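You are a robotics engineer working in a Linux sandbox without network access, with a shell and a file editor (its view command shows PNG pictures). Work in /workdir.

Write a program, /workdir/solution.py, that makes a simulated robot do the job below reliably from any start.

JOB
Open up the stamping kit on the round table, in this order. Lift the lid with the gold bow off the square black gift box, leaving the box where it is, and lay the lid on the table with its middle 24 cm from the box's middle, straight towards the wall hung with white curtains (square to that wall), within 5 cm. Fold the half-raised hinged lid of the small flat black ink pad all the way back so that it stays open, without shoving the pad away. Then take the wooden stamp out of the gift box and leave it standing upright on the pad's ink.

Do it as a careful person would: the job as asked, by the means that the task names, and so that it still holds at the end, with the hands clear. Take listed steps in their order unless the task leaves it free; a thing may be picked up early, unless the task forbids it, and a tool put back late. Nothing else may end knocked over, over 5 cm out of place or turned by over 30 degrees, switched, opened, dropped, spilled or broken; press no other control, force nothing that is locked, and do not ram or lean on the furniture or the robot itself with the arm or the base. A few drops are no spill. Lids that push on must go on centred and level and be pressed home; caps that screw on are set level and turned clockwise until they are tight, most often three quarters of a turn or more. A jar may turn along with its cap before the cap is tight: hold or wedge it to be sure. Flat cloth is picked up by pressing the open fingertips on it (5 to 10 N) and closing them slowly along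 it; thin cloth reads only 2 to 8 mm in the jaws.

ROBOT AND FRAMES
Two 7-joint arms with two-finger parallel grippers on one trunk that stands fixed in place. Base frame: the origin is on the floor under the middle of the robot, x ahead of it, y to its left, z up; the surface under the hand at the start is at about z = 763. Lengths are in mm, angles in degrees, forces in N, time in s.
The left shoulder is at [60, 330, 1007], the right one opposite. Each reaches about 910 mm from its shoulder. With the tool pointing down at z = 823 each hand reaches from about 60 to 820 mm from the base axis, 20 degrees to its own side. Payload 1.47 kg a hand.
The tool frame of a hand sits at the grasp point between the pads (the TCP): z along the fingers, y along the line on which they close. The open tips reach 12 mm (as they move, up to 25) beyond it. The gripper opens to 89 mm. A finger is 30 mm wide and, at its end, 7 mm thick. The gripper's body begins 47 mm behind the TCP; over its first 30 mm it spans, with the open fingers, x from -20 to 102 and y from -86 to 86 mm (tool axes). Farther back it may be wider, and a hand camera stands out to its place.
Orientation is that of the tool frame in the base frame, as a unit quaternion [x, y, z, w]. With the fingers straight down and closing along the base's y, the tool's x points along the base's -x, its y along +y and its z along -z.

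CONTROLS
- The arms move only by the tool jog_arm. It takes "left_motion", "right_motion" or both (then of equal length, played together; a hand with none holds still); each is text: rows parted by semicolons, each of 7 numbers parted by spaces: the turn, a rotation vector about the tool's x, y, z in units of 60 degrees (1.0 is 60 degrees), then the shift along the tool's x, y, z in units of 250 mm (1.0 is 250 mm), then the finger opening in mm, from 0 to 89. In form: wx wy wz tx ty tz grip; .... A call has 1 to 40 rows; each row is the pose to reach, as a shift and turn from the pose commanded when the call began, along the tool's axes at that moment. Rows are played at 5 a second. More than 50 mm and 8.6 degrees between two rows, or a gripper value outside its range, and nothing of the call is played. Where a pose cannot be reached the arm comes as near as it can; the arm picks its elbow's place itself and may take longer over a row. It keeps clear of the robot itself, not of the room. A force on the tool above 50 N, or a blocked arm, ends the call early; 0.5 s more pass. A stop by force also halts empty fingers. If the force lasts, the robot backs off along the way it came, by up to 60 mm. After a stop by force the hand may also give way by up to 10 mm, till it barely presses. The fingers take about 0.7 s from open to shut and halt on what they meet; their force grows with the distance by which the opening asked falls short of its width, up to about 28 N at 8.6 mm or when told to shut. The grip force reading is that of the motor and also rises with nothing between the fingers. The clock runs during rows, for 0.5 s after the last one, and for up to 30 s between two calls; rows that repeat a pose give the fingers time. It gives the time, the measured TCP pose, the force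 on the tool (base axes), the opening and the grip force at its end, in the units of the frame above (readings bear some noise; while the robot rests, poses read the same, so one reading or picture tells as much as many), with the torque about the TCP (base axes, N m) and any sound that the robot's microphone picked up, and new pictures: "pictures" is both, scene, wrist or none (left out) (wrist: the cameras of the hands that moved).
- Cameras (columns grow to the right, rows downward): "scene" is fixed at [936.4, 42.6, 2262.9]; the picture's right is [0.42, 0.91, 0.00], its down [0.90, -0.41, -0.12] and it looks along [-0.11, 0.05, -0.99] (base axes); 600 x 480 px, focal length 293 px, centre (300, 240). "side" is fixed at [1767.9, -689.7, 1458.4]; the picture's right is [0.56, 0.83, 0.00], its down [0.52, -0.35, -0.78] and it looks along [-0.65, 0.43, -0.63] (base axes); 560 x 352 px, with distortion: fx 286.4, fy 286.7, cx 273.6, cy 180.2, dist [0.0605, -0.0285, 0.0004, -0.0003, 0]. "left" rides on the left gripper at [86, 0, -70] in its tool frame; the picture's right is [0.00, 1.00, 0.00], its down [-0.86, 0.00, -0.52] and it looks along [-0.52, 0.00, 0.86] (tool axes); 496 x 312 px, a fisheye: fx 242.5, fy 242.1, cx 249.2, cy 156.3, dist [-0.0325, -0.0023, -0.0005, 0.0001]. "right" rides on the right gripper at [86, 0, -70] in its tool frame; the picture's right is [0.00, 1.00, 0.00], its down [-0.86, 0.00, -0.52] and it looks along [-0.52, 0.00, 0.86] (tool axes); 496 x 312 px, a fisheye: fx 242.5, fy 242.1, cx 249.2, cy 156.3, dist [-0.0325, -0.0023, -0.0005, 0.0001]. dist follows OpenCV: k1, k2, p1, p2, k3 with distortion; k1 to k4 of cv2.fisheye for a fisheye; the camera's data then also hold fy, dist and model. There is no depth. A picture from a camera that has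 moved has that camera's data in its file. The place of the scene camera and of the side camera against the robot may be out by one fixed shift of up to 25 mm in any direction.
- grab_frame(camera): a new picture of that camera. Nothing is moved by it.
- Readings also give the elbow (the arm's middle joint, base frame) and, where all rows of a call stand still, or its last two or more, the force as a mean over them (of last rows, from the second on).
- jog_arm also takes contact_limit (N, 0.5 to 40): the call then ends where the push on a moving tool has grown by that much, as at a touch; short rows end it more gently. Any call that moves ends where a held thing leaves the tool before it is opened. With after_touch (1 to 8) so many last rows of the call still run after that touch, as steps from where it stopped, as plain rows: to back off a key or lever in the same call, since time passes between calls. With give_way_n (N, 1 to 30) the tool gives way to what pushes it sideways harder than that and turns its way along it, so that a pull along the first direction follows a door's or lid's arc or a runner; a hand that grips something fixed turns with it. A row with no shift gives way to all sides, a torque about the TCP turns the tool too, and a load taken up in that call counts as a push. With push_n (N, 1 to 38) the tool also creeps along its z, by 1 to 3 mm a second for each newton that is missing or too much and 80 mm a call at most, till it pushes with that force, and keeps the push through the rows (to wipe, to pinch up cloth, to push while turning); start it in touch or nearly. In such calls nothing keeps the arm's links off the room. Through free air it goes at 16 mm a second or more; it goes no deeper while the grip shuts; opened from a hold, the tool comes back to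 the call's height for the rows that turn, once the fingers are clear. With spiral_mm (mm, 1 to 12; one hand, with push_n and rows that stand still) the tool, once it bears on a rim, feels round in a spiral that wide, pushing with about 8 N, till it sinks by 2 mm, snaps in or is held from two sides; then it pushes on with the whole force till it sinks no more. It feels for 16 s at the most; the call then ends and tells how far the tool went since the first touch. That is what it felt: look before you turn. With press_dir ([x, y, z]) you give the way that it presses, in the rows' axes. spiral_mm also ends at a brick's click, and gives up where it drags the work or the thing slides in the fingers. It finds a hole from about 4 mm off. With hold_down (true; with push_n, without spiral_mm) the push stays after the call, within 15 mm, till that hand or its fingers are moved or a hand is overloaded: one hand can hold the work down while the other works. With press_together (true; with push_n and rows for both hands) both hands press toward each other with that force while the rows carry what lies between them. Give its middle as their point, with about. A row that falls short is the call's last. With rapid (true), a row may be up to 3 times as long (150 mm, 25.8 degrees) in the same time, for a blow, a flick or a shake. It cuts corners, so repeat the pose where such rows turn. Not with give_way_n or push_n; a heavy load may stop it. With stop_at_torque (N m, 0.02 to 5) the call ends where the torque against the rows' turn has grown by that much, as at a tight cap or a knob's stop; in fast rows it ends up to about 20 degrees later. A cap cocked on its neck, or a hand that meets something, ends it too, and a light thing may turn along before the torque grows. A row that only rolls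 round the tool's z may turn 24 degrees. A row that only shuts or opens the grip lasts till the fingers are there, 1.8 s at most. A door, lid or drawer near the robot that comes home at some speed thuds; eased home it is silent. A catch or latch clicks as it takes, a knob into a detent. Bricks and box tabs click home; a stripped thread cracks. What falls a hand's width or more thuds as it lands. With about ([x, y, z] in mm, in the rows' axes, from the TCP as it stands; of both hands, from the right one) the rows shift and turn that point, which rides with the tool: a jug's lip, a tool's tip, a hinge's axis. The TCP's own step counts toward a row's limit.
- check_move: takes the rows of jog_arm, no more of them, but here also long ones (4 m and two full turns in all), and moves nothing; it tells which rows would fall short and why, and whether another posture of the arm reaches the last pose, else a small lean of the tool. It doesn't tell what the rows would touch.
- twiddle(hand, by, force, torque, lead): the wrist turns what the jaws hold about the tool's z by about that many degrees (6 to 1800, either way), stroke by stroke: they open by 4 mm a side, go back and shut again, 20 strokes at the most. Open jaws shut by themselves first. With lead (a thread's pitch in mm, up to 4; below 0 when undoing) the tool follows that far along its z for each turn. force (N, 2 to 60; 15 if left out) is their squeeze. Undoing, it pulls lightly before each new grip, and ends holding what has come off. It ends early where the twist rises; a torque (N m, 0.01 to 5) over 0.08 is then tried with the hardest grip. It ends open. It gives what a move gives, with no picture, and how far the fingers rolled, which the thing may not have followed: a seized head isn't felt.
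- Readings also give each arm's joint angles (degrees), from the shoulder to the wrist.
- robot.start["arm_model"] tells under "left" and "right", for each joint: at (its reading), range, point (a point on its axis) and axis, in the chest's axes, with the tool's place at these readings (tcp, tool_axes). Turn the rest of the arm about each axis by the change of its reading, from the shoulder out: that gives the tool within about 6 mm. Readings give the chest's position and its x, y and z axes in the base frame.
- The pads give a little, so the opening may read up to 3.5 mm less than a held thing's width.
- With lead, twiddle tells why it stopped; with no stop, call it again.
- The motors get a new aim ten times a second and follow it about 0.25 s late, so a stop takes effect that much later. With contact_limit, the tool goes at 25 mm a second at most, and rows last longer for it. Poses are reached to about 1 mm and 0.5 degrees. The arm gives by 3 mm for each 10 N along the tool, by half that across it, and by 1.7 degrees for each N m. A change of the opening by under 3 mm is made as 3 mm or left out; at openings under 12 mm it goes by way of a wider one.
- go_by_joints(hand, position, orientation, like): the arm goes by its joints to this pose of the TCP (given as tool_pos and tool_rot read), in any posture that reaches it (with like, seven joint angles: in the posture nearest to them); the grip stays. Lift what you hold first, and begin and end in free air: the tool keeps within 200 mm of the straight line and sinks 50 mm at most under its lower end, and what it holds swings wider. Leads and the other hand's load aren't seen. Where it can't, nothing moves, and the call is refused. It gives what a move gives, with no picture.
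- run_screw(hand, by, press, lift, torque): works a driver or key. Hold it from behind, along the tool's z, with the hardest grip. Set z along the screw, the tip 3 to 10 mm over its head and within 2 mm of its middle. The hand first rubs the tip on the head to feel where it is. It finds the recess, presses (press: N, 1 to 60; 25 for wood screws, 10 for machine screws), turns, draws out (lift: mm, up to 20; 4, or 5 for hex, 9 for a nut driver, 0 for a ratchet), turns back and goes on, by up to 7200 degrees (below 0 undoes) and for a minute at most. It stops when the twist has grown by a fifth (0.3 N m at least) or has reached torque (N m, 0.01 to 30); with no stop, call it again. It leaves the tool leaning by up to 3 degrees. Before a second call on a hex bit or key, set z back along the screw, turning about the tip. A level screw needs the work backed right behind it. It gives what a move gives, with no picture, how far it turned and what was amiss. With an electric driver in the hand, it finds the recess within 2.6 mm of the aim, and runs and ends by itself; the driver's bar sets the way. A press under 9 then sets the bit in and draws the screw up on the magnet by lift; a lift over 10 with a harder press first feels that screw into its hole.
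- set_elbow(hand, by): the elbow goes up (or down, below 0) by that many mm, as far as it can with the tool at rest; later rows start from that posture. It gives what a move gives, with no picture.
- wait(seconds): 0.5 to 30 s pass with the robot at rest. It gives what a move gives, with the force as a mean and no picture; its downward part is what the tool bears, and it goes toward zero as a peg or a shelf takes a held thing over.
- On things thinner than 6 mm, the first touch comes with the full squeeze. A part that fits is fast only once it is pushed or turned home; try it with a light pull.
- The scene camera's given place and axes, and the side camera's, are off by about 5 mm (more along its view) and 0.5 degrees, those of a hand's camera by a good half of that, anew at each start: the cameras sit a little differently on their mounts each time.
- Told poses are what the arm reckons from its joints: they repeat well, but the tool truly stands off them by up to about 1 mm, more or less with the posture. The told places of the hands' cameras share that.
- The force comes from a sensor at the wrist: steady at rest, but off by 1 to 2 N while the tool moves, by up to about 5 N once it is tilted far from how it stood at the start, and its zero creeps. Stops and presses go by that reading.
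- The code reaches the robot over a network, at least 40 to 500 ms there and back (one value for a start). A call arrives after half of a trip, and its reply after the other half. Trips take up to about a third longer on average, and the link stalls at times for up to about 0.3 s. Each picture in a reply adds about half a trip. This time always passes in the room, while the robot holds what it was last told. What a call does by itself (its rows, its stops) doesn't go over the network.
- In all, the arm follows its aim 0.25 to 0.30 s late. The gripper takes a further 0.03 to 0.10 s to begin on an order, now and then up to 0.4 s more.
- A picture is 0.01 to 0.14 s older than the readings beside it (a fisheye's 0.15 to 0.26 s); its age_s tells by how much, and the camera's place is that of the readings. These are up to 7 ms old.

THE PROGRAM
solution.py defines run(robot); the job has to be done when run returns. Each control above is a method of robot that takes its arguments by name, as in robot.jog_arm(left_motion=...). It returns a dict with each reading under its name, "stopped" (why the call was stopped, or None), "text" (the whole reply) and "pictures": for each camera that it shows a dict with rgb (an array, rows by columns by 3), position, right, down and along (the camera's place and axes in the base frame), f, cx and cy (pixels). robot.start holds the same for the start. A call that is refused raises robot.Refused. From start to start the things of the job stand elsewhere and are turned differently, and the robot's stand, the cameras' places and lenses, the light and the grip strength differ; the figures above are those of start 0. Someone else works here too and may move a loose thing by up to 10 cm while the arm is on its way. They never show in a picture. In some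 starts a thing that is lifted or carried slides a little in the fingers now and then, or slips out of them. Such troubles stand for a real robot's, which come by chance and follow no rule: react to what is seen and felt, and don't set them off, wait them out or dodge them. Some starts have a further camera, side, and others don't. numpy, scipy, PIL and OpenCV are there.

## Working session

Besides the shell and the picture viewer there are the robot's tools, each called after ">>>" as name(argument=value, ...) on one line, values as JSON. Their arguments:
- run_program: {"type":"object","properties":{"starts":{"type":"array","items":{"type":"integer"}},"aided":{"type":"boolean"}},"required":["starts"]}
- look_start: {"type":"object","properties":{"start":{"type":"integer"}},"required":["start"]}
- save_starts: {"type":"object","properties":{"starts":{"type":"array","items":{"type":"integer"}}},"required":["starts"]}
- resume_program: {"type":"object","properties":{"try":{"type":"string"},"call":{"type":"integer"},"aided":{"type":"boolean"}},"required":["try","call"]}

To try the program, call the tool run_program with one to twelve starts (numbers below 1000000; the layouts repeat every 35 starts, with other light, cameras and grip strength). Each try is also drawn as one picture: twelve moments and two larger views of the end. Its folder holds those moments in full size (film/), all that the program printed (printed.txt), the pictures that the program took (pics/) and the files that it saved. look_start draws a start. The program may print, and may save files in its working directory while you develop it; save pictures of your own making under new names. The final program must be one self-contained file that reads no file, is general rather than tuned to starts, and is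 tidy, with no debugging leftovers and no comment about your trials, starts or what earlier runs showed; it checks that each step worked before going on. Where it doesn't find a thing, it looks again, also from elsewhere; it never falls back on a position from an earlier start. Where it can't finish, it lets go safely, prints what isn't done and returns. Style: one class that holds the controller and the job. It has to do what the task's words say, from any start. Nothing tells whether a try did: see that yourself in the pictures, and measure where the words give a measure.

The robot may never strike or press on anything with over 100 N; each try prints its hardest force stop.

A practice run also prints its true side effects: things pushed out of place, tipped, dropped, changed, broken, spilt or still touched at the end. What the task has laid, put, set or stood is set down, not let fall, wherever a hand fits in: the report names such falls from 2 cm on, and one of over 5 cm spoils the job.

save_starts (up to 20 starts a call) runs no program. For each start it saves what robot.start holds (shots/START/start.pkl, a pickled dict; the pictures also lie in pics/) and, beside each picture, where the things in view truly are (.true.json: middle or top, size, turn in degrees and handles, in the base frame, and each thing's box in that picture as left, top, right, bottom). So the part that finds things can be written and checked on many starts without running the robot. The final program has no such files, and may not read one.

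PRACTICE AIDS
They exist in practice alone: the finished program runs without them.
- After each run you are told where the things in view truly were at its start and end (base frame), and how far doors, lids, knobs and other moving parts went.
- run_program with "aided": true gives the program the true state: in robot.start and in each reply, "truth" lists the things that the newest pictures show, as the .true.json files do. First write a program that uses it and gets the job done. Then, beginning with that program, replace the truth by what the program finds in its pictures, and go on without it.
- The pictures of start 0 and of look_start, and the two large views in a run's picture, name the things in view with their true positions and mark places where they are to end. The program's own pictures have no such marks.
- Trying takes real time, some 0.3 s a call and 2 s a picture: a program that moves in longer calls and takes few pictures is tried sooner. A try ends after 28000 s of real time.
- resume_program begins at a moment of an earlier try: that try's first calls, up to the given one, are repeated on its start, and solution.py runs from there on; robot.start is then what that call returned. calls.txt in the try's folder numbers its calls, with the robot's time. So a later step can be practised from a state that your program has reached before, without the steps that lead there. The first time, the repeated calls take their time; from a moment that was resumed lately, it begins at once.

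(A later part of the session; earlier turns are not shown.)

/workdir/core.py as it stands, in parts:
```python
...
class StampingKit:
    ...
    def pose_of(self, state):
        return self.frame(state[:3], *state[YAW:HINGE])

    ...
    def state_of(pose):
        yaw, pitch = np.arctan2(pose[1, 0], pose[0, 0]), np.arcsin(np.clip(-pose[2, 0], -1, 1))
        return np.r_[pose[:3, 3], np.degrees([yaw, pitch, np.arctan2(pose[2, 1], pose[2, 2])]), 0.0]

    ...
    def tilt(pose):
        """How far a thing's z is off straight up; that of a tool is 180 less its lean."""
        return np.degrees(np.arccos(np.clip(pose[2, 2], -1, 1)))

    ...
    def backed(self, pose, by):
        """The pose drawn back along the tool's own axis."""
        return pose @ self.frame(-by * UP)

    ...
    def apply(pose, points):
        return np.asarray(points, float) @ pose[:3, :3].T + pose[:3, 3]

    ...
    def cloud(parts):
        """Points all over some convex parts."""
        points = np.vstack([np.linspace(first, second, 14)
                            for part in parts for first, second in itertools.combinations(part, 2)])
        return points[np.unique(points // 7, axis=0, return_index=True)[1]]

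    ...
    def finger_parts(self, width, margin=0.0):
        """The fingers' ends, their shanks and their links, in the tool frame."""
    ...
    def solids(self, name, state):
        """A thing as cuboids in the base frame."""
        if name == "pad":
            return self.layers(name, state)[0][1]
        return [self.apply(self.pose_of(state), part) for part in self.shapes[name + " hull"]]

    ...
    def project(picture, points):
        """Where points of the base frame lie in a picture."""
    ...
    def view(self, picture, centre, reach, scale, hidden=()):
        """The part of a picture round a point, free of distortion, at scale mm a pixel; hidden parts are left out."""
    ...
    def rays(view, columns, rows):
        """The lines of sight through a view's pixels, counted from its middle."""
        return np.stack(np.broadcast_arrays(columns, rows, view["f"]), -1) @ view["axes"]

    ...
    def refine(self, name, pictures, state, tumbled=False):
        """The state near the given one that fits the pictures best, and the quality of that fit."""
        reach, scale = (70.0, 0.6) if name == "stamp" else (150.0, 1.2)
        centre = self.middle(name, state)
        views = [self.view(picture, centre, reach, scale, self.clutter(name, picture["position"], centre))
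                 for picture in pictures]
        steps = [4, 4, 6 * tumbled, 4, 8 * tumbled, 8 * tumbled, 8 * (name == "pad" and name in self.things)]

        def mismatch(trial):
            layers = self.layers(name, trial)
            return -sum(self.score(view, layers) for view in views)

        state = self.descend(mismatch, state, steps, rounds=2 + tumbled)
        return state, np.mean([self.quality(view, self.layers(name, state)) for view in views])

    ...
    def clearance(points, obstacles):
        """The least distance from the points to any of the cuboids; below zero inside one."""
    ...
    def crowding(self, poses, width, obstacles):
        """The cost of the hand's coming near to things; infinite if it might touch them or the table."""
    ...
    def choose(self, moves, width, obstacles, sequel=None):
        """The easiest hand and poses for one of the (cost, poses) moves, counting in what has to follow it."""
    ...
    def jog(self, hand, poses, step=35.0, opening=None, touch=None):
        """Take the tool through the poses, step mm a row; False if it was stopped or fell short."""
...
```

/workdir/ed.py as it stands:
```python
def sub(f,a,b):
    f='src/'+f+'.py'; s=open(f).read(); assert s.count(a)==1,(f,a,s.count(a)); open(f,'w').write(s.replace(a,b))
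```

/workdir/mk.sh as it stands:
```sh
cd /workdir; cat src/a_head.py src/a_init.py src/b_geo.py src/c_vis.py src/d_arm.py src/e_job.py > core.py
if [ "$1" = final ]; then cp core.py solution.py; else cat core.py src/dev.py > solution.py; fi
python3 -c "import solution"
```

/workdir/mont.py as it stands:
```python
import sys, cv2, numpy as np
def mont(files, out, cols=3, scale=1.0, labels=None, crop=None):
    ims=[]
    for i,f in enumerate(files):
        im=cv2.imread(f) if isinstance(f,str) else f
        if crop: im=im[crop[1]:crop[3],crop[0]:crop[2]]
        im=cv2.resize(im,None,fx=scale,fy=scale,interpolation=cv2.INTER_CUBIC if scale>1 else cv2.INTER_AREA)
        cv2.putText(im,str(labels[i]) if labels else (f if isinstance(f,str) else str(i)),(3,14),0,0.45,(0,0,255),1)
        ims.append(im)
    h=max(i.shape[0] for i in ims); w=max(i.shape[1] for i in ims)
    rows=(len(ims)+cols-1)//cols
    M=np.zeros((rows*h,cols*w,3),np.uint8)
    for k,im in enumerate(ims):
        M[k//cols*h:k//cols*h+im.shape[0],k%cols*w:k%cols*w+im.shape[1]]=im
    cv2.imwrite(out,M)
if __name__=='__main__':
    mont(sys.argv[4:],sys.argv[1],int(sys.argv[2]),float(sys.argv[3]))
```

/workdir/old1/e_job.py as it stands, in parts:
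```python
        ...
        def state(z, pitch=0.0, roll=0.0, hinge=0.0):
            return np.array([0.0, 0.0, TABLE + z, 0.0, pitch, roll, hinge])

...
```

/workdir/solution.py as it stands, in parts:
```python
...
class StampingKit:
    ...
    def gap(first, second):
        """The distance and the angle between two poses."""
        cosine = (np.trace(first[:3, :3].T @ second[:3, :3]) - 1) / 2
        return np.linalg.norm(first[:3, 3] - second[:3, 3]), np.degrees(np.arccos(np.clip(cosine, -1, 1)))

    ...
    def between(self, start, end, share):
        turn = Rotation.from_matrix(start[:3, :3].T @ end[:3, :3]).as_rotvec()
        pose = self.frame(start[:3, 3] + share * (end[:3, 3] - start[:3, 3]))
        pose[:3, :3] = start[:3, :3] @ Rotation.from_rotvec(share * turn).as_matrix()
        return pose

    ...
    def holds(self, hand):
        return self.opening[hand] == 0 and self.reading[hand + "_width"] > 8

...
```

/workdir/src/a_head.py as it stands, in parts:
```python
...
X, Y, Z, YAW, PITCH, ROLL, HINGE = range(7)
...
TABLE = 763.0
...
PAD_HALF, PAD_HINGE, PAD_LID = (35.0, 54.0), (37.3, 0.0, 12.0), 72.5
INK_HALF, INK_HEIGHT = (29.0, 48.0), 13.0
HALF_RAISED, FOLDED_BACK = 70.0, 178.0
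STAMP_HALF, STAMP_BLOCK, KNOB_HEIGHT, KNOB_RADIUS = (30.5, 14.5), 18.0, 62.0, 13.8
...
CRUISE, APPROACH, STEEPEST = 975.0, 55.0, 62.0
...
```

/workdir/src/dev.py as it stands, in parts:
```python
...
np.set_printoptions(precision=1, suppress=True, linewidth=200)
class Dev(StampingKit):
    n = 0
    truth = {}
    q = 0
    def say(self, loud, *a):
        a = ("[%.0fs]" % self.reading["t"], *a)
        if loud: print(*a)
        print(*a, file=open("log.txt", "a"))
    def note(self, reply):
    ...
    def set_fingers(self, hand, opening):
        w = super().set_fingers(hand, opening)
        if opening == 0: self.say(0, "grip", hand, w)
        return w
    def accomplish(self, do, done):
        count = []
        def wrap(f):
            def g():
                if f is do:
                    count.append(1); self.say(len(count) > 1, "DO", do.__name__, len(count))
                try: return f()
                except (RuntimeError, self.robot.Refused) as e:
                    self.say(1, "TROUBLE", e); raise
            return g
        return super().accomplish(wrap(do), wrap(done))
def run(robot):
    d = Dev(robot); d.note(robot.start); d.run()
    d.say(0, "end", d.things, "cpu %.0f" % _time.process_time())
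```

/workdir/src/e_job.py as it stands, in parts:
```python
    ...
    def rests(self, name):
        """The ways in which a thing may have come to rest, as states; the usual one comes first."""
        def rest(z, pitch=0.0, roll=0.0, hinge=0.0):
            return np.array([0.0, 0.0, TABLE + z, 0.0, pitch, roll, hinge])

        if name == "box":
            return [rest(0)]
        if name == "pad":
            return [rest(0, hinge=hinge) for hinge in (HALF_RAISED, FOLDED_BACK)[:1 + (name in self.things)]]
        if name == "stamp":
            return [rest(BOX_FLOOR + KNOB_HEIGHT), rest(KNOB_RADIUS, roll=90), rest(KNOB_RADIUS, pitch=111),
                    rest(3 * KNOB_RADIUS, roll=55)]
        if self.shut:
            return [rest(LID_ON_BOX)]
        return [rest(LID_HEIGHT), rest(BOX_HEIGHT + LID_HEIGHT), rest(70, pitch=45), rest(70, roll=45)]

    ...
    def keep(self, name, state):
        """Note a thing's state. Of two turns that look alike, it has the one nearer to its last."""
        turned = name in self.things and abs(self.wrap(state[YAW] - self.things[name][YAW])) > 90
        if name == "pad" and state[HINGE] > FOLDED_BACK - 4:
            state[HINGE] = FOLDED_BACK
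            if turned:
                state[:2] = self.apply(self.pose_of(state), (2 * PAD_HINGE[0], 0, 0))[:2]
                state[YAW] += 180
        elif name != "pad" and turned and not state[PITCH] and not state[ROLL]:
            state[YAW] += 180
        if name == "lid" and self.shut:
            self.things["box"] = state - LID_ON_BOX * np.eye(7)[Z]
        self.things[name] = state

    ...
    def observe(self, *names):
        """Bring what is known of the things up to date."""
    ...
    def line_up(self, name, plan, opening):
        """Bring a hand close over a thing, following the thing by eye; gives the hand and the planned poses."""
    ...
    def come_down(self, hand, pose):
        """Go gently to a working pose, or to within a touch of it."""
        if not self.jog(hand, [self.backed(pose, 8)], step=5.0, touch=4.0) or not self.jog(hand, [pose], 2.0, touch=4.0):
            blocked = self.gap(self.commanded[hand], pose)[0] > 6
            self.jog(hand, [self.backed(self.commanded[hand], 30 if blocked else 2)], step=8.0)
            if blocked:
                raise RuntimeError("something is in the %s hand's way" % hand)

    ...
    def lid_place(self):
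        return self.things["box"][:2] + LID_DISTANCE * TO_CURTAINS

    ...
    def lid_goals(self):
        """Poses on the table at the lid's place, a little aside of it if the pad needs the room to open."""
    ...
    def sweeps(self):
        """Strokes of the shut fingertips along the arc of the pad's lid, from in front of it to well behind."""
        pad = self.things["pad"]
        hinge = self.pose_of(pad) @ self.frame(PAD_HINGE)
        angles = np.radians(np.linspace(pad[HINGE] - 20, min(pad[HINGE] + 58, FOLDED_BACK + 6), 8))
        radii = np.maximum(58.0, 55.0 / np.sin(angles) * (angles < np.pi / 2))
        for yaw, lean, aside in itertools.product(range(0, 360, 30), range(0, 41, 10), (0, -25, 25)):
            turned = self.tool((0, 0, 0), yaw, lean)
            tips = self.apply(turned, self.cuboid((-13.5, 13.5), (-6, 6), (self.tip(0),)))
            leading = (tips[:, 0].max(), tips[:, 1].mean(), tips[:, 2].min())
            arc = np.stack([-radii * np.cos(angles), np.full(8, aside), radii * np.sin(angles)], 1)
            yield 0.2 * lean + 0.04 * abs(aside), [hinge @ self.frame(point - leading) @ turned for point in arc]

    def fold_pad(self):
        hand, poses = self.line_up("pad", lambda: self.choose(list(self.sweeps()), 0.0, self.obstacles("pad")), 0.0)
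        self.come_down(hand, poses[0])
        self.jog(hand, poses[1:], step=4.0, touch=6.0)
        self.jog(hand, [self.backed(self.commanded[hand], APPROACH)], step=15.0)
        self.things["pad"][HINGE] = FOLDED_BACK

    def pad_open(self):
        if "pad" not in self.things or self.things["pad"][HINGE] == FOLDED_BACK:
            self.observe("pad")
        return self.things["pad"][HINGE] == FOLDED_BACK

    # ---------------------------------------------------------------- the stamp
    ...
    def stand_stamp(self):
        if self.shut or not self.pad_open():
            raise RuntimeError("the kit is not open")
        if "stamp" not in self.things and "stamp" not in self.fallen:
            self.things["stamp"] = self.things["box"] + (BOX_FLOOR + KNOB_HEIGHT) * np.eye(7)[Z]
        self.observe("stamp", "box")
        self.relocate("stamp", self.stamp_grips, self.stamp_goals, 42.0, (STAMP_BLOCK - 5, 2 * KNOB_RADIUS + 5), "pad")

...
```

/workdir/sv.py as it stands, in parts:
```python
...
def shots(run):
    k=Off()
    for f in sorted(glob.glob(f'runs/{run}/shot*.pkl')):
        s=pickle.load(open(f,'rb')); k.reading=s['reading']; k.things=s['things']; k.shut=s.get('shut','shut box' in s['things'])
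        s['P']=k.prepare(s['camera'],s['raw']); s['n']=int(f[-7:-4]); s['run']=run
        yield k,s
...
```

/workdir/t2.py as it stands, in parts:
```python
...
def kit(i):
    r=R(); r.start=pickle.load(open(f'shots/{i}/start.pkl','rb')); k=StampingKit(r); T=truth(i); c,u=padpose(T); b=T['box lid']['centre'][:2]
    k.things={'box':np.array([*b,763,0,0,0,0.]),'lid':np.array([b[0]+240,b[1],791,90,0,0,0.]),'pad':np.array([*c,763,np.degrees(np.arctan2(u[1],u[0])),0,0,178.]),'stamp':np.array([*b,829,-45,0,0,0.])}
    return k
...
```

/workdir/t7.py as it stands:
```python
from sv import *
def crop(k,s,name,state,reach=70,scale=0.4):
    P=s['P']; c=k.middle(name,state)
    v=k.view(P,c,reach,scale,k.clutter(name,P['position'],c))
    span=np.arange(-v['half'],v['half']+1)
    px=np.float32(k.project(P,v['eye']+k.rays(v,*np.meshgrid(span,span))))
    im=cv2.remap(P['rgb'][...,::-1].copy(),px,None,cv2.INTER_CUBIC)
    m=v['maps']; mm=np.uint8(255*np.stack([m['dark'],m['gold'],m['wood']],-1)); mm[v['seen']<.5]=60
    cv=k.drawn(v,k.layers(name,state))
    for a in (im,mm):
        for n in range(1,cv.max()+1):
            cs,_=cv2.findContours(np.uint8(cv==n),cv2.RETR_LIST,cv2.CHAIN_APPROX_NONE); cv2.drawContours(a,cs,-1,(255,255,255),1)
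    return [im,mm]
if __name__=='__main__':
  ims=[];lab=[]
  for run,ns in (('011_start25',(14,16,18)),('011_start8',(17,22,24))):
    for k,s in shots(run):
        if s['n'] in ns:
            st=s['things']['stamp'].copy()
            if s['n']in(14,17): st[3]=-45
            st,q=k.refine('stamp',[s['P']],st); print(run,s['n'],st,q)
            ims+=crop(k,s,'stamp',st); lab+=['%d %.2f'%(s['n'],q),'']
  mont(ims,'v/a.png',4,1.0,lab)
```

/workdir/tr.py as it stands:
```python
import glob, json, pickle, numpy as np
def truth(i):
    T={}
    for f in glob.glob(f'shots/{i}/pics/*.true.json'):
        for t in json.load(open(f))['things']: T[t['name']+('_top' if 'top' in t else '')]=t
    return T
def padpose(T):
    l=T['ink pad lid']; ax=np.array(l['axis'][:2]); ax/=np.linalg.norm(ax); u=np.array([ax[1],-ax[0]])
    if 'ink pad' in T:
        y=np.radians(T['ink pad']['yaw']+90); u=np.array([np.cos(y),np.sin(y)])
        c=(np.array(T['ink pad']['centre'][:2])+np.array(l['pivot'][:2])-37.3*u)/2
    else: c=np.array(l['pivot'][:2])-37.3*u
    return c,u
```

View /workdir/v/a.png

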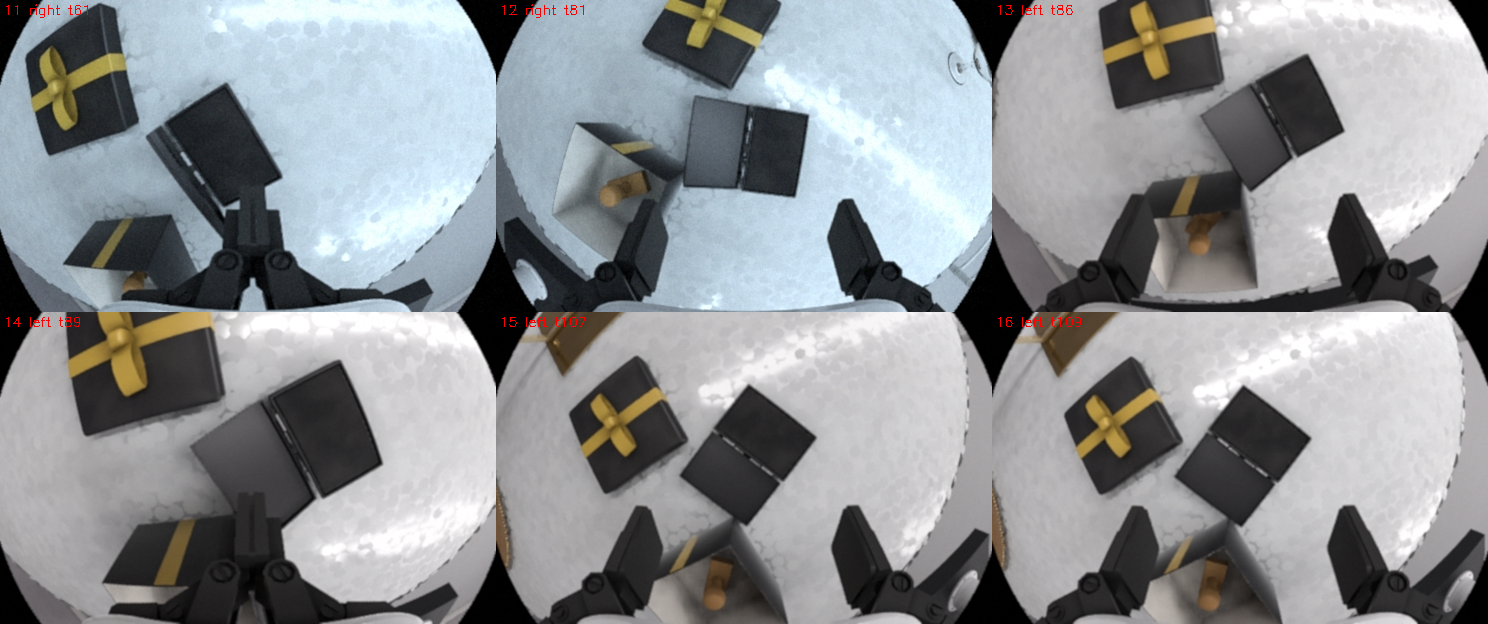

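```bash
cd /workdir; cat > e4.py <<'E'
from ed import sub
sub('a_head','HALF_RAISED, FOLDED_BACK = 70.0, 178.0','HALF_RAISED, RAISED, TIPPED, FOLDED_BACK = 70.0, 90.0, 118.0, 178.0  # once tipped, the pad\'s lid falls open')
sub('c_vis','''8 * tumbled, 8 * (name == "pad" and name in self.things)]''','''8 * tumbled, 0]''')
sub('e_job','''            return [rest(0, hinge=hinge) for hinge in (HALF_RAISED, FOLDED_BACK)[:1 + (name in self.things)]]
''','''            hinge = self.things[name][HINGE] if name in self.things else HALF_RAISED
            return [rest(0, hinge=angle) for angle in (hinge, RAISED, HALF_RAISED)[:1 if hinge == HALF_RAISED else 3]]
''')
sub('e_job','''        if name == "pad" and state[HINGE] > FOLDED_BACK - 4:
            state[HINGE] = FOLDED_BACK
            if turned:
                state[:2] = self.apply(self.pose_of(state), (2 * PAD_HINGE[0], 0, 0))[:2]
                state[YAW] += 180
        elif name != "pad" and turned and not state[PITCH] and not state[ROLL]:
''','''        if turned and name == "pad" and state[HINGE] >= TIPPED:
            state[:2] = self.apply(self.pose_of(state), (2 * PAD_HINGE[0], 0, 0))[:2]
            state[YAW] += 180
        elif turned and name != "pad" and not state[PITCH] and not state[ROLL]:
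''')
sub('e_job','''    def fold_pad(self):
        hand, poses = self.line_up("pad", lambda: self.choose(list(self.sweeps()), 0.0, self.obstacles("pad")), 0.0)
        self.come_down(hand, poses[0])
        self.jog(hand, poses[1:], step=4.0, touch=6.0)
        self.jog(hand, [self.backed(self.commanded[hand], APPROACH)], step=15.0)
        self.things["pad"][HINGE] = FOLDED_BACK

    def pad_open(self):
        if "pad" not in self.things or self.things["pad"][HINGE] == FOLDED_BACK:
            self.observe("pad")
        return self.things["pad"][HINGE] == FOLDED_BACK
''','''    def free_swing(self):
        """The angle to which the pad's lid is certain to fall without meeting anything."""
        pad, obstacles = self.things["pad"], self.obstacles("pad")
        for angle in np.linspace(TIPPED, FOLDED_BACK, 16):
            if self.clearance(self.cloud(self.solids("pad", np.r_[pad[:HINGE], angle])[1:]), obstacles) < 7:
                return min(angle, FOLDED_BACK - 20)
        return FOLDED_BACK

    def fold_pad(self):
        """Tip the lid over; if it may be leaning on something, a further stroke presses it down till it feels flat."""
        hand, poses = self.line_up("pad", lambda: self.choose(list(self.sweeps()), 0.0, self.obstacles("pad")), 0.0)
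        self.come_down(hand, poses[0])
        self.jog(hand, poses[1:], step=4.0, touch=6.0)
        flat = self.apply(self.commanded[hand], self.finger_parts(0)[0])[:, 2].min() < TABLE + PAD_HINGE[2] + 5
        self.jog(hand, [self.backed(self.commanded[hand], APPROACH)], step=15.0)
        self.things["pad"][HINGE] = FOLDED_BACK if flat else self.free_swing()

    def pad_open(self):
        self.observe("pad")
        return self.things["pad"][HINGE] == FOLDED_BACK
''')
sub('e_job','''        if self.shut or not self.pad_open():
''','''        if self.shut or "pad" not in self.things or self.things["pad"][HINGE] < FOLDED_BACK:
''')
sub('e_job','''np.linspace(pad[HINGE] - 20, min(pad[HINGE] + 58, FOLDED_BACK + 6), 8))''','''np.linspace(pad[HINGE] - 20, min(pad[HINGE] + 58, FOLDED_BACK + 6), 8))''')
E
python3 e4.py; sh mk.sh; grep -n "tips = \|leading" src/e_job.py; cat > t11.py <<'E'
from t2 import *
import time
for i in range(35):
    k=kit(i); k.shut=False; del k.things['stamp']; k.things['pad'][6]=70
    g=k.lid_goals()
    k.things['lid']=k.state_of(sorted(g,key=lambda a:a[0])[0][1])
    out=[i,k.things['lid'][:2]-k.lid_place()]
    try:
        while True:
            h,p=k.choose(list(k.sweeps()),0.,k.obstacles('pad')); out+=[h,round(180-k.tilt(p[0])),'%.0f'%k.crowding(p,0.,k.obstacles('pad')),'tip %.0f'%(k.apply(p[-1],k.finger_parts(0)[0])[:,2].min()-763)]
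            if k.things['pad'][6]>70: break
            k.things['pad'][6]=k.free_swing(); out+=[k.things['pad'][6]]
            if k.things['pad'][6]==178: break
    except RuntimeError as e: out+=[e]
    print(*out)
E
python3 t11.py
```

```text
215:        tips = self.cuboid((-14, 14), (-opening / 2 - 6, opening / 2 + 6), (self.tip(width),))
266:            tips = self.apply(turned, self.cuboid((-13.5, 13.5), (-6, 6), (self.tip(0),)))
267:            leading = (tips[:, 0].max(), tips[:, 1].mean(), tips[:, 2].min())
269:            yield 0.2 * lean + 0.04 * abs(aside), [hinge @ self.frame(point - leading) @ turned for point in arc]
0 [0. 0.] left 0 0 tip 58 178.0
1 [0. 0.] right 0 0 tip 58 178.0
2 [0. 0.] right 0 0 tip 58 178.0
3 [0. 0.] left 0 0 tip 58 178.0
4 [0. 0.] right 0 0 tip 58 178.0
5 [0. 0.] right 0 0 tip 58 178.0
6 [0. 0.] right 0 0 tip 58 178.0
7 [0. 0.] right 0 0 tip 58 178.0
8 [10. 10.] right 10 0 tip 58 138.0 left 10 1 tip 8
9 [0. 0.] right 0 0 tip 58 178.0
10 [0. 0.] right 20 0 tip 58 178.0
11 [0. 0.] right 0 0 tip 58 178.0
12 [0. 0.] right 0 0 tip 58 178.0
13 [0. 0.] right 0 0 tip 58 178.0
14 [0. 0.] left 10 0 tip 58 178.0
15 [0. 0.] right 0 0 tip 58 178.0
16 [0. 0.] left 0 0 tip 58 178.0
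17 [0. 0.] left 0 0 tip 58 178.0
18 [0. 0.] right 0 0 tip 58 178.0
19 [0. 0.] left 0 0 tip 58 178.0
20 [0. 0.] left 0 0 tip 58 178.0
21 [0. 0.] left 0 0 tip 58 178.0
22 [0. 0.] right 0 0 tip 58 178.0
23 [0. 0.] right 0 0 tip 58 178.0
24 [0. 0.] left 0 0 tip 58 178.0
25 [0. 0.] left 0 0 tip 58 178.0
26 [0. 0.] left 0 0 tip 58 178.0
27 [0. 0.] right 0 0 tip 58 178.0
28 [0. 0.] right 10 0 tip 58 178.0
29 [0. 0.] right 0 0 tip 58 178.0
30 [0. 0.] left 0 0 tip 58 178.0
31 [0. 0.] right 20 0 tip 58 178.0
32 [0. 0.] right 0 0 tip 58 178.0
33 [0. 0.] left 0 0 tip 58 178.0
34 [0. 0.] right 20 0 tip 58 178.0
```

```bash
cd /workdir; python3 - <<'E'
s=open('src/dev.py').read()
s=s.replace('''    def accomplish(self, do, done):
''','''    drops = []
    carried = None
    def relocate(self, name, *a):
        self.carried = name; self.legs = 0
        return super().relocate(name, *a)
    def jog(self, hand, poses, step=35.0, opening=None, touch=None):
        if self.drops and self.drops[0][0] == self.carried and self.holds(hand) and step == (7.0 if self.drops[0][1] < 0 else 13.0):
            name, share = self.drops.pop(0); share = abs(share)
            way = [self.commanded[hand], *poses]; at = share * (len(way) - 1); i = min(int(at), len(way) - 2)
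            here = self.between(way[i], way[i + 1], at - i)
            super().jog(hand, [*way[1:i + 1], here], step)
            self.say(1, "TEST DROP", name, "%.2f" % share, here[:3, 3])
            super().jog(hand, [self.between(here, way[-1], 8 / max(8, self.gap(here, way[-1])[0]))] + [], 3.0, self.reading[hand + "_width"] + 14)
            self.set_fingers(hand, 0.0)
            return False
        return super().jog(hand, poses, step, opening, touch)
    def accomplish(self, do, done):
''')
s=s.replace('''d = Dev(robot); d.note(robot.start); d.run()''','''d = Dev(robot); d.note(robot.start)
    rng = np.random.default_rng(int(abs(sum(robot.start["pictures"]["scene"]["position"]) * 1000)))
    d.drops = [(name, float(rng.uniform(*span))) for name, span in TEST_DROPS]
    d.run()''')
s=s.replace('class Dev(','TEST_DROPS = []\nclass Dev(')
open('src/dev.py','w').write(s)
E
cat > drops.sh <<'E'
sed -i "s/^TEST_DROPS = .*/TEST_DROPS = $1/" src/dev.py; sh mk.sh
E
sh drops.sh '[("stamp", (0.05, 1.0))]'; grep TEST_DROPS solution.py
```

```text
TEST_DROPS = [("stamp", (0.05, 1.0))]
    d.drops = [(name, float(rng.uniform(*span))) for name, span in TEST_DROPS]
```

>>> run_program(starts=[26,28,30,31,32,33], aided=true)

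```text
start 26: the program ran to its end; ended at 152 s after 93 calls; force stops 0; side effects: none; picture: runs/013_start26/film.png
truly, at the start (base frame, mm): box lid middle [520.0, 170.0, 860.0], turned -90.0 degrees; far round table top [1051.0, 168.0, 763.0], turned -90.0 degrees; ink pad lid middle [361.0, 11.0, 813.0], turned to 70.0 degrees (shut 0.0, open 178.0); ink pad top [394.0, 19.0, 776.0], turned 104.0 degrees; gift box middle [520.0, 170.0, 811.0], turned -90.0 degrees; ink pad middle [394.0, 19.0, 771.0], turned 104.0 degrees
truly, at the end (base frame, mm): box lid middle [760.0, 169.0, 789.0], turned 1.0 degrees; far round table top [1051.0, 168.0, 763.0], turned -90.0 degrees; ink pad lid middle [322.0, 0.0, 766.0], turned to 178.0 degrees (shut 0.0, open 178.0); rubber stamp middle [397.0, 17.0, 815.0], turned -78.0 degrees; ink pad top [394.0, 19.0, 776.0], turned 104.0 degrees; gift box middle [519.0, 170.0, 811.0], turned -90.0 degrees
truly, parts that move: ink pad lid turns from 0 (shut) to 178 (open) degrees: 70 at the start, 70 to 178 on the way, 178 at the end; pointed stand chandelier turns from -35 (shut) to 35 (open) degrees: 0 at the start, 0 to 0 on the way, 0 at the end
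[89s] TEST DROP stamp 0.38 [472.2 112.8 948. ]
[101s] SURVEY stamp
[107s] #20 EXAMINE stamp True [473.8 114.2 916.8 119.2   0.    0.    0. ] truth [472.0, 113.0, 898.0] -61.0 0 
[107s] DO stand_stamp 2

start 28: the program ran to its end; ended at 152 s after 91 calls; force stops 0; side effects: none; picture: runs/013_start28/film.png
truly, at the start (base frame, mm): box lid middle [570.0, 70.0, 860.0], turned -90.0 degrees; far round table top [1101.0, 68.0, 763.0], turned -90.0 degrees; ink pad lid middle [740.0, -166.0, 813.0], turned to 70.0 degrees (shut 0.0, open 178.0); ink pad top [718.0, -140.0, 776.0], turned -140.0 degrees; gift box middle [570.0, 70.0, 811.0], turned -90.0 degrees
truly, at the end (base frame, mm): box lid middle [809.0, 68.0, 789.0], turned 1.0 degrees; far round table top [1101.0, 68.0, 763.0], turned -90.0 degrees; ink pad lid middle [767.0, -197.0, 766.0], turned to 178.0 degrees (shut 0.0, open 178.0); rubber stamp middle [718.0, -140.0, 815.0], turned 40.0 degrees; ink pad top [719.0, -140.0, 776.0], turned -140.0 degrees
truly, parts that move: ink pad lid turns from 0 (shut) to 178 (open) degrees: 70 at the start, 70 to 178 on the way, 178 at the end; pointed stand chandelier turns from -35 (shut) to 35 (open) degrees: 0 at the start, 0 to 0 on the way, 0 at the end
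[93s] TEST DROP stamp 0.12 [587.4  44.  949.9]
[94s] heard: thud
[96s] TROUBLE the stamp slipped out of the fingers
[96s] DO stand_stamp 2
[96s] SURVEY stamp
[105s] #20 EXAMINE stamp True [588.2  46.6 829.  120.1  -0.    0.    0. ] truth [588.0, 46.0, 805.0] -60.0 0

start 30: the program ran to its end; ended at 182 s after 117 calls; force stops 0; side effects: none; picture: runs/013_start30/film.png
truly, at the start (base frame, mm): box lid middle [570.0, 120.0, 860.0], turned -90.0 degrees; far round table top [1101.0, 118.0, 763.0], turned -90.0 degrees; ink pad lid middle [521.0, -64.0, 813.0], turned to 70.0 degrees (shut 0.0, open 178.0); ink pad top [505.0, -34.0, 776.0], turned -152.0 degrees; ink pad middle [505.0, -34.0, 771.0], turned -152.0 degrees; gift box middle [570.0, 120.0, 811.0], turned -90.0 degrees
truly, at the end (base frame, mm): box lid middle [809.0, 121.0, 789.0], turned 2.0 degrees; far round table top [1101.0, 118.0, 763.0], turned -90.0 degrees; ink pad lid middle [541.0, -100.0, 766.0], turned to 178.0 degrees (shut 0.0, open 178.0); rubber stamp middle [506.0, -35.0, 815.0], turned 29.0 degrees; ink pad top [506.0, -35.0, 776.0], turned -152.0 degrees; gift box middle [562.0, 134.0, 811.0], turned -98.0 degrees
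truly, parts that move: ink pad lid turns from 0 (shut) to 178 (open) degrees: 70 at the start, 70 to 178 on the way, 178 at the end; pointed stand chandelier turns from -35 (shut) to 35 (open) degrees: 0 at the start, 0 to 0 on the way, 0 at the end
[88s] TEST DROP stamp 0.60 [530.8  27.8 948. ]
[90s] MOVED gift box [569.0, 120.0, 811.0] -89.0 -> [562.0, 133.0, 811.0] -98.0 0
[90s] heard: thud
[91s] TROUBLE the stamp slipped out of the fingers
[91s] DO stand_stamp 2
[91s] SURVEY stamp
[100s] #19 EXAMINE stamp True [517.6  53.7 780.9 219.   -3.2 156.1   0. ] truth [537.0, 47.0, 810.0] 36.0 22 
[103s] TROUBLE no hand can get there safely
[103s] DO stand_stamp 3
[105s] SURVEY stamp
[111s] #24 EXAMINE stamp True [538.   41.6 825.   40.    0.    0.    0. ] truth [537.0, 47.0, 810.0] 36.0 22 
[144s] DO stand_stamp 4

start 31: the program ran to its end; ended at 494 s after 224 calls; force stops 0; side effects: stamp tipped; stamp was dropped, not set down; picture: runs/013_start31/film.png
truly, at the start (base frame, mm): box lid middle [520.0, 170.0, 860.0], turned -90.0 degrees; far round table top [1051.0, 168.0, 763.0], turned -90.0 degrees; ink pad lid middle [747.0, -104.0, 813.0], turned to 70.0 degrees (shut 0.0, open 178.0); ink pad top [729.0, -132.0, 776.0], turned -33.0 degrees; gift box middle [520.0, 170.0, 811.0], turned -90.0 degrees
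truly, at the end (base frame, mm): box lid middle [760.0, 170.0, 789.0], turned 1.0 degrees; far round table top [1051.0, 168.0, 763.0], turned -90.0 degrees; ink pad lid middle [770.0, -70.0, 766.0], turned to 178.0 degrees (shut 0.0, open 178.0); rubber stamp middle [686.0, -200.0, 777.0], turned -127.0 degrees; ink pad top [729.0, -132.0, 776.0], turned -33.0 degrees; gift box middle [520.0, 170.0, 811.0], turned -90.0 degrees
truly, parts that move: ink pad lid turns from 0 (shut) to 178 (open) degrees: 70 at the start, 70 to 178 on the way, 178 at the end; pointed stand chandelier turns from -35 (shut) to 35 (open) degrees: 0 at the start, 0 to 0 on the way, 0 at the end
[124s] TEST DROP stamp 0.31 [583.4  75.3 950.8]
[128s] TROUBLE the stamp slipped out of the fingers
[128s] DO stand_stamp 2
[128s] SURVEY stamp
[170s] #25 EXAMINE stamp False None truth [686.0, -200.0, 777.0] -127.0 92 
[198s] TROUBLE the stamp is nowhere to be seen
[198s] DO stand_stamp 3
[198s] SURVEY stamp
[236s] #39 EXAMINE stamp False None truth [686.0, -200.0, 777.0] -127.0 92 
[265s] TROUBLE the stamp is nowhere to be seen
[265s] DO stand_stamp 4
[265s] SURVEY stamp
[304s] #53 EXAMINE stamp False None truth [686.0, -200.0, 777.0] -127.0 92 
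[334s] TROUBLE the stamp is nowhere to be seen
[334s] DO stand_stamp 5
[334s] SURVEY stamp
[377s] #68 EXAMINE stamp False None truth [686.0, -200.0, 777.0] -127.0 92 
[401s] TROUBLE the stamp is nowhere to be seen
[401s] DO stand_stamp 6
[401s] SURVEY stamp
[449s] #82 EXAMINE stamp False None truth [686.0, -200.0, 777.0] -127.0 92 
[474s] TROUBLE the stamp is nowhere to be seen
Not done: standing the stamp on the ink (the stamp is nowhere to be seen).

start 32: the program ran to its end; ended at 197 s after 122 calls; force stops 0; side effects: stamp tipped; stamp was dropped, not set down; picture: runs/013_start32/film.png
truly, at the start (base frame, mm): box lid middle [520.0, 120.0, 860.0], turned -90.0 degrees; far round table top [1051.0, 118.0, 763.0], turned -90.0 degrees; ink pad lid middle [566.0, -72.0, 813.0], turned to 70.0 degrees (shut 0.0, open 178.0); ink pad top [600.0, -77.0, 776.0], turned 83.0 degrees; gift box middle [520.0, 120.0, 811.0], turned -90.0 degrees; ink pad middle [600.0, -77.0, 771.0], turned 83.0 degrees
truly, at the end (base frame, mm): box lid middle [759.0, 119.0, 789.0], turned 1.0 degrees; far round table top [1051.0, 118.0, 763.0], turned -90.0 degrees; ink pad lid middle [526.0, -67.0, 766.0], turned to 178.0 degrees (shut 0.0, open 178.0); rubber stamp middle [610.0, 81.0, 785.0], turned 71.0 degrees; ink pad top [600.0, -77.0, 776.0], turned 83.0 degrees; gift box middle [519.0, 121.0, 811.0], turned -90.0 degrees
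truly, parts that move: ink pad lid turns from 0 (shut) to 178 (open) degrees: 70 at the start, 70 to 178 on the way, 178 at the end; pointed stand chandelier turns from -35 (shut) to 35 (open) degrees: 0 at the start, 0 to 0 on the way, 0 at the end
[28s] stopped: stopped in row 22 (left hand): the held thing left the tool; the comma [([726.5, 117.6, 881.1], 0.0)]
[28s] TROUBLE the lid slipped out of the fingers
[28s] DO lay_lid 2
[28s] SURVEY lid
[39s] #10 EXAMINE lid True [ 719.8  134.1  791.  -103.5    0.     0.     0. ] truth [718.0, 135.0, 789.0] -13.0 0 
[132s] TEST DROP stamp 0.68 [574.4 -14.2 936.9]
[135s] TROUBLE the stamp slipped out of the fingers
[135s] DO stand_stamp 2
[135s] SURVEY stamp
[148s] #24 EXAMINE stamp True [619.1 100.9 778.2  75.7 108.9   6.    0. ] truth [610.0, 81.0, 785.0] 71.0 110 
[151s] TROUBLE no hand can get there safely
[151s] DO stand_stamp 3
[153s] SURVEY stamp
[159s] #29 EXAMINE stamp True [619.2 102.2 778.3  73.6 108.6   4.2   0. ] truth [610.0, 81.0, 785.0] 71.0 110 
[159s] TROUBLE no hand can get there safely
[159s] DO stand_stamp 4
[162s] SURVEY stamp
[168s] #33 EXAMINE stamp True [619.1 102.2 778.4  74.2 108.5   4.8   0. ] truth [610.0, 81.0, 785.0] 71.0 110 
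[168s] TROUBLE no hand can get there safely
[168s] DO stand_stamp 5
[171s] SURVEY stamp
[177s] #37 EXAMINE stamp True [618.8 102.2 778.4  76.2 108.7   6.8   0. ] truth [610.0, 81.0, 785.0] 71.0 110 
[177s] TROUBLE no hand can get there safely
[177s] DO stand_stamp 6
[180s] SURVEY stamp
[186s] #41 EXAMINE stamp True [619.  102.1 778.1  73.1 108.6   3.5   0. ] truth [610.0, 81.0, 785.0] 71.0 110 
[186s] TROUBLE no hand can get there safely
Not done: standing the stamp on the ink (no hand can get there safely).

start 33: the program ran to its end; ended at 160 s after 93 calls; force stops 0; side effects: none; picture: runs/013_start33/film.png
truly, at the start (base frame, mm): box lid middle [520.0, 120.0, 860.0], turned -90.0 degrees; far round table top [1051.0, 118.0, 763.0], turned -90.0 degrees; ink pad lid middle [390.0, -126.0, 813.0], turned to 70.0 degrees (shut 0.0, open 178.0); ink pad top [424.0, -123.0, 776.0], turned 94.0 degrees; ink pad middle [424.0, -123.0, 771.0], turned 94.0 degrees; gift box middle [520.0, 120.0, 811.0], turned -90.0 degrees
truly, at the end (base frame, mm): box lid middle [759.0, 118.0, 789.0], turned 1.0 degrees; far round table top [1051.0, 118.0, 763.0], turned -90.0 degrees; ink pad lid middle [350.0, -129.0, 766.0], turned to 178.0 degrees (shut 0.0, open 178.0); rubber stamp middle [432.0, -118.0, 815.0], turned -86.0 degrees; ink pad top [425.0, -124.0, 776.0], turned 94.0 degrees; ink pad middle [425.0, -124.0, 771.0], turned 94.0 degrees; gift box middle [520.0, 120.0, 811.0], turned -90.0 degrees
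truly, parts that move: ink pad lid turns from 0 (shut) to 178 (open) degrees: 70 at the start, 70 to 178 on the way, 178 at the end; pointed stand chandelier turns from -35 (shut) to 35 (open) degrees: 0 at the start, 0 to 0 on the way, 0 at the end
[97s] TEST DROP stamp 0.83 [441.9 -81.7 869. ]
[111s] DO stand_stamp 2
```

```bash
cd /workdir; cat > t12.py <<'E'
from sv import *
from t7 import crop
import sys
ims=[];lab=[]
for a in sys.argv[1:]:
    run,ns=a.split(':'); ns=[int(n) for n in ns.split(',')]
    for k,s in shots(run):
        if s['n'] in ns:
            ims.append(s['raw']['rgb'][...,::-1].copy()); lab.append('%s %d %s'%(run[4:],s['n'],s['camera']))
mont(ims,'v/a.png',3,1.0,lab)
E
python3 t12.py 013_start31:22,23,24,25 013_start32:22,23,24,25 013_start30:18,19,20,24; cut -c1-190 runs/013_start30/log.txt | tail -42
```

```text
[90s] heard: thud
[91s] grip left 0.0
[91s] TROUBLE the stamp slipped out of the fingers
[91s] DO stand_stamp 2
[91s] SURVEY stamp
[100s] #19 EXAMINE stamp True [517.6  53.7 780.9 219.   -3.2 156.1   0. ] truth [537.0, 47.0, 810.0] 36.0 22 
[103s] #20 spot box 0.76 True [561.  133.  763.   -7.7   0.    0.    0. ] q0.92 truth [562.0, 133.0, 811.0] -98.0 0 
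[103s] TROUBLE no hand can get there safely
[103s] DO stand_stamp 3
[105s] #21 spot stamp 0.88 False [517.6  53.7 780.9 219.   -3.2 156.1   0. ] q0.67 truth [537.0, 47.0, 810.0] 36.0 22 
[105s] SURVEY stamp
[111s] #24 EXAMINE stamp True [538.   41.6 825.   40.    0.    0.    0. ] truth [537.0, 47.0, 810.0] 36.0 22 
[111s] #21 spot box 0.88 True [561.  134.2 763.   -6.3   0.    0.    0. ] q0.89 truth [562.0, 133.0, 811.0] -98.0 0 
[111s] stance left [538.   41.6 829. ] z [ -0.   0. -10.] x [ -1. -10.   0.] 0.3s
[114s] #25 spot stamp 0.76 True [534.5  43.8 825.   41.3   0.    0.    0. ] q0.89 truth [537.0, 47.0, 810.0] 36.0 22 
[116s] #26 spot stamp 0.76 True [533.2  45.7 825.   40.3   0.    0.    0. ] q0.89 truth [537.0, 47.0, 810.0] 36.0 22 
[124s] grip left 26.7
[132s] #27 spot pad 0.88 True [505.9 -33.  763.  297.6   0.    0.  178. ] q0.93 truth [506.0, -35.0, 771.0] -152.0 0 178.0
[132s] set down to [506.  -33.5 842. ] z [ -0.   0. -10.] force [-0.3, 0.1, -0.3]
[136s] touch [(840.0, 26.7, [0.2, 0.0, 0.5])]
[144s] #28 spot stamp 0.88 True [504.6 -44.3 838.   16.5  -0.   -0.    0. ] q0.97 truth [504.0, -45.0, 815.0] 15.0 0 
[144s] #28 spot pad 0.88 True [505.8 -33.5 763.  298.3   0.    0.  178. ] q0.98 truth [505.0, -35.0, 771.0] -152.0 0 178.0
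[144s] DO stand_stamp 4
[145s] #29 spot stamp 0.88 True [504.2 -44.6 838.   15.5  -0.   -0.    0. ] q0.98 truth [504.0, -45.0, 815.0] 15.0 0 
[145s] #29 spot box 0.88 True [559.  133.9 763.   -7.4   0.    0.    0. ] q0.95 truth [562.0, 134.0, 811.0] -98.0 0 
[145s] stance left [504.2 -44.6 842. ] z [ -0.  -0. -10.] x [ 7. -7.  0.] 0.0s
[147s] #30 spot stamp 0.76 True [503.3 -42.2 838.   13.6  -0.   -0.    0. ] q0.97 truth [504.0, -45.0, 815.0] 15.0 0 
[149s] #31 spot stamp 0.76 True [503.5 -43.3 838.   14.8  -0.   -0.    0. ] q0.94 truth [504.0, -45.0, 815.0] 15.0 0 
[157s] grip left 27.1
[160s] #32 spot pad 0.88 True [505.1 -32.7 763.  298.4   0.    0.  178. ] q0.99 truth [506.0, -35.0, 771.0] -152.0 0 178.0
[160s] set down to [505.8 -33.5 842. ] z [ -0.  -0. -10.] force [-0.3, 0.0, -0.2]
[164s] touch [(841.9, 27.1, [0.0, 0.1, 0.3])]
[172s] #33 spot stamp 0.88 True [506.8 -34.2 838.   29.   -0.    0.    0. ] q0.98 truth [506.0, -35.0, 815.0] 29.0 0 
[172s] #33 spot pad 0.88 True [505.3 -33.6 763.  298.    0.    0.  178. ] q0.97 truth [506.0, -35.0, 771.0] -152.0 0 178.0
[174s] #34 spot lid 0.88 True [808.7 120.2 791.   92.1  -0.    0.    0. ] q0.92 truth [809.0, 121.0, 789.0] 2.0 0 
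[174s] #34 spot box 0.88 False [559.  133.9 763.   -7.4   0.    0.    0. ] q0.47 truth [562.0, 134.0, 811.0] -98.0 0 
[176s] #35 spot box 0.76 True [561.7 134.3 763.   -8.5   0.    0.    0. ] q0.96 truth [562.0, 134.0, 811.0] -98.0 0 
[178s] #36 spot pad 0.76 True [506.9 -34.6 763.  298.    0.    0.  178. ] q1.00 truth [506.0, -35.0, 771.0] -152.0 0 178.0
[180s] #37 spot stamp 0.88 True [507.2 -34.7 838.   30.1  -0.    0.    0. ] q0.98 truth [506.0, -35.0, 815.0] 29.0 0 
[180s] #37 spot pad 0.88 True [506.2 -34.1 763.  298.3   0.    0.  178. ] q0.98 truth [506.0, -35.0, 771.0] -152.0 0 178.0
[180s] DO clear_hands 1
[182s] end {'box': array([561.7, 134.3, 763. ,  -8.5,   0. ,   0. ,   0. ]), 'lid': array([808.7, 120.2, 791. ,  92.1,  -0. ,   0. ,   0. ]), 'pad': array([506.2, -34.1, 763. , 298.3,   0. ,
```

View /workdir/v/a.png

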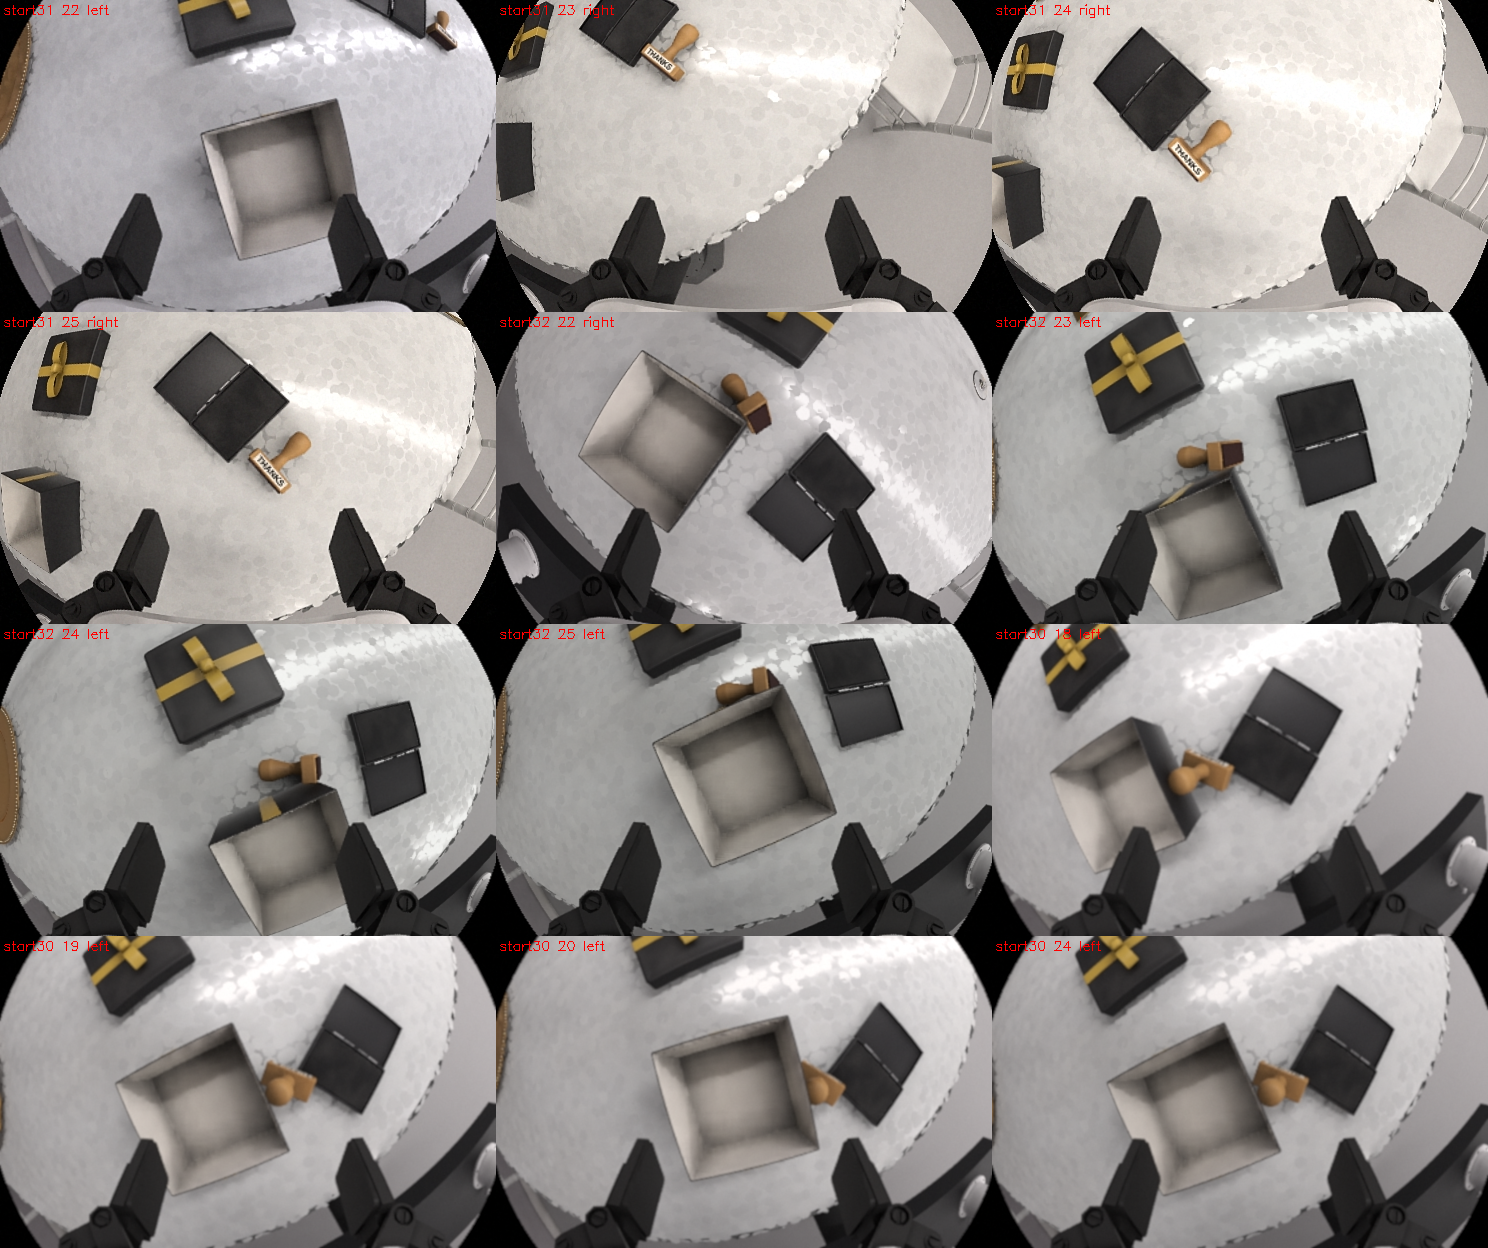

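```bash
cd /workdir; python3 - <<'E'
from sv import *
from t7 import crop
ims=[]
for run,ns in (('013_start31',(24,25)),('013_start32',(22,23,24))):
  for k,s in shots(run):
    if s['n'] in ns:
        T=s['truth'].get('rubber stamp'); print(s['n'],T)
        c=np.array(T['centre']); P=s['P']; v=k.view(P,c,55,0.3); span=np.arange(-v['half'],v['half']+1)
        px=np.float32(k.project(P,v['eye']+k.rays(v,*np.meshgrid(span,span))))
        m=v['maps']
        ims+=[cv2.remap(P['rgb'][...,::-1].copy(),px,None,cv2.INTER_CUBIC),np.uint8(255*np.stack([m['dark'],m['gold'],m['wood']],-1))]
mont(ims,'v/a.png',4,1.0,['']*len(ims))
E
```

```text
24 {'name': 'rubber stamp', 'centre': [686.0, -200.0, 777.0], 'size': [62.0, 30.0, 76.0], 'yaw': -127.0, 'tilt': 92, 'foot_top_z': [761.0, 793.0]}
25 {'name': 'rubber stamp', 'centre': [686.0, -200.0, 777.0], 'size': [62.0, 30.0, 76.0], 'yaw': -127.0, 'tilt': 92, 'foot_top_z': [761.0, 793.0]}
22 {'name': 'rubber stamp', 'centre': [610.0, 81.0, 785.0], 'size': [62.0, 30.0, 76.0], 'yaw': 71.0, 'tilt': 110, 'foot_top_z': [743.0, 828.0]}
23 {'name': 'rubber stamp', 'centre': [610.0, 81.0, 785.0], 'size': [62.0, 30.0, 76.0], 'yaw': 71.0, 'tilt': 110, 'foot_top_z': [743.0, 828.0]}
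24 {'name': 'rubber stamp', 'centre': [610.0, 81.0, 785.0], 'size': [62.0, 30.0, 76.0], 'yaw': 71.0, 'tilt': 110, 'foot_top_z': [743.0, 828.0]}
```

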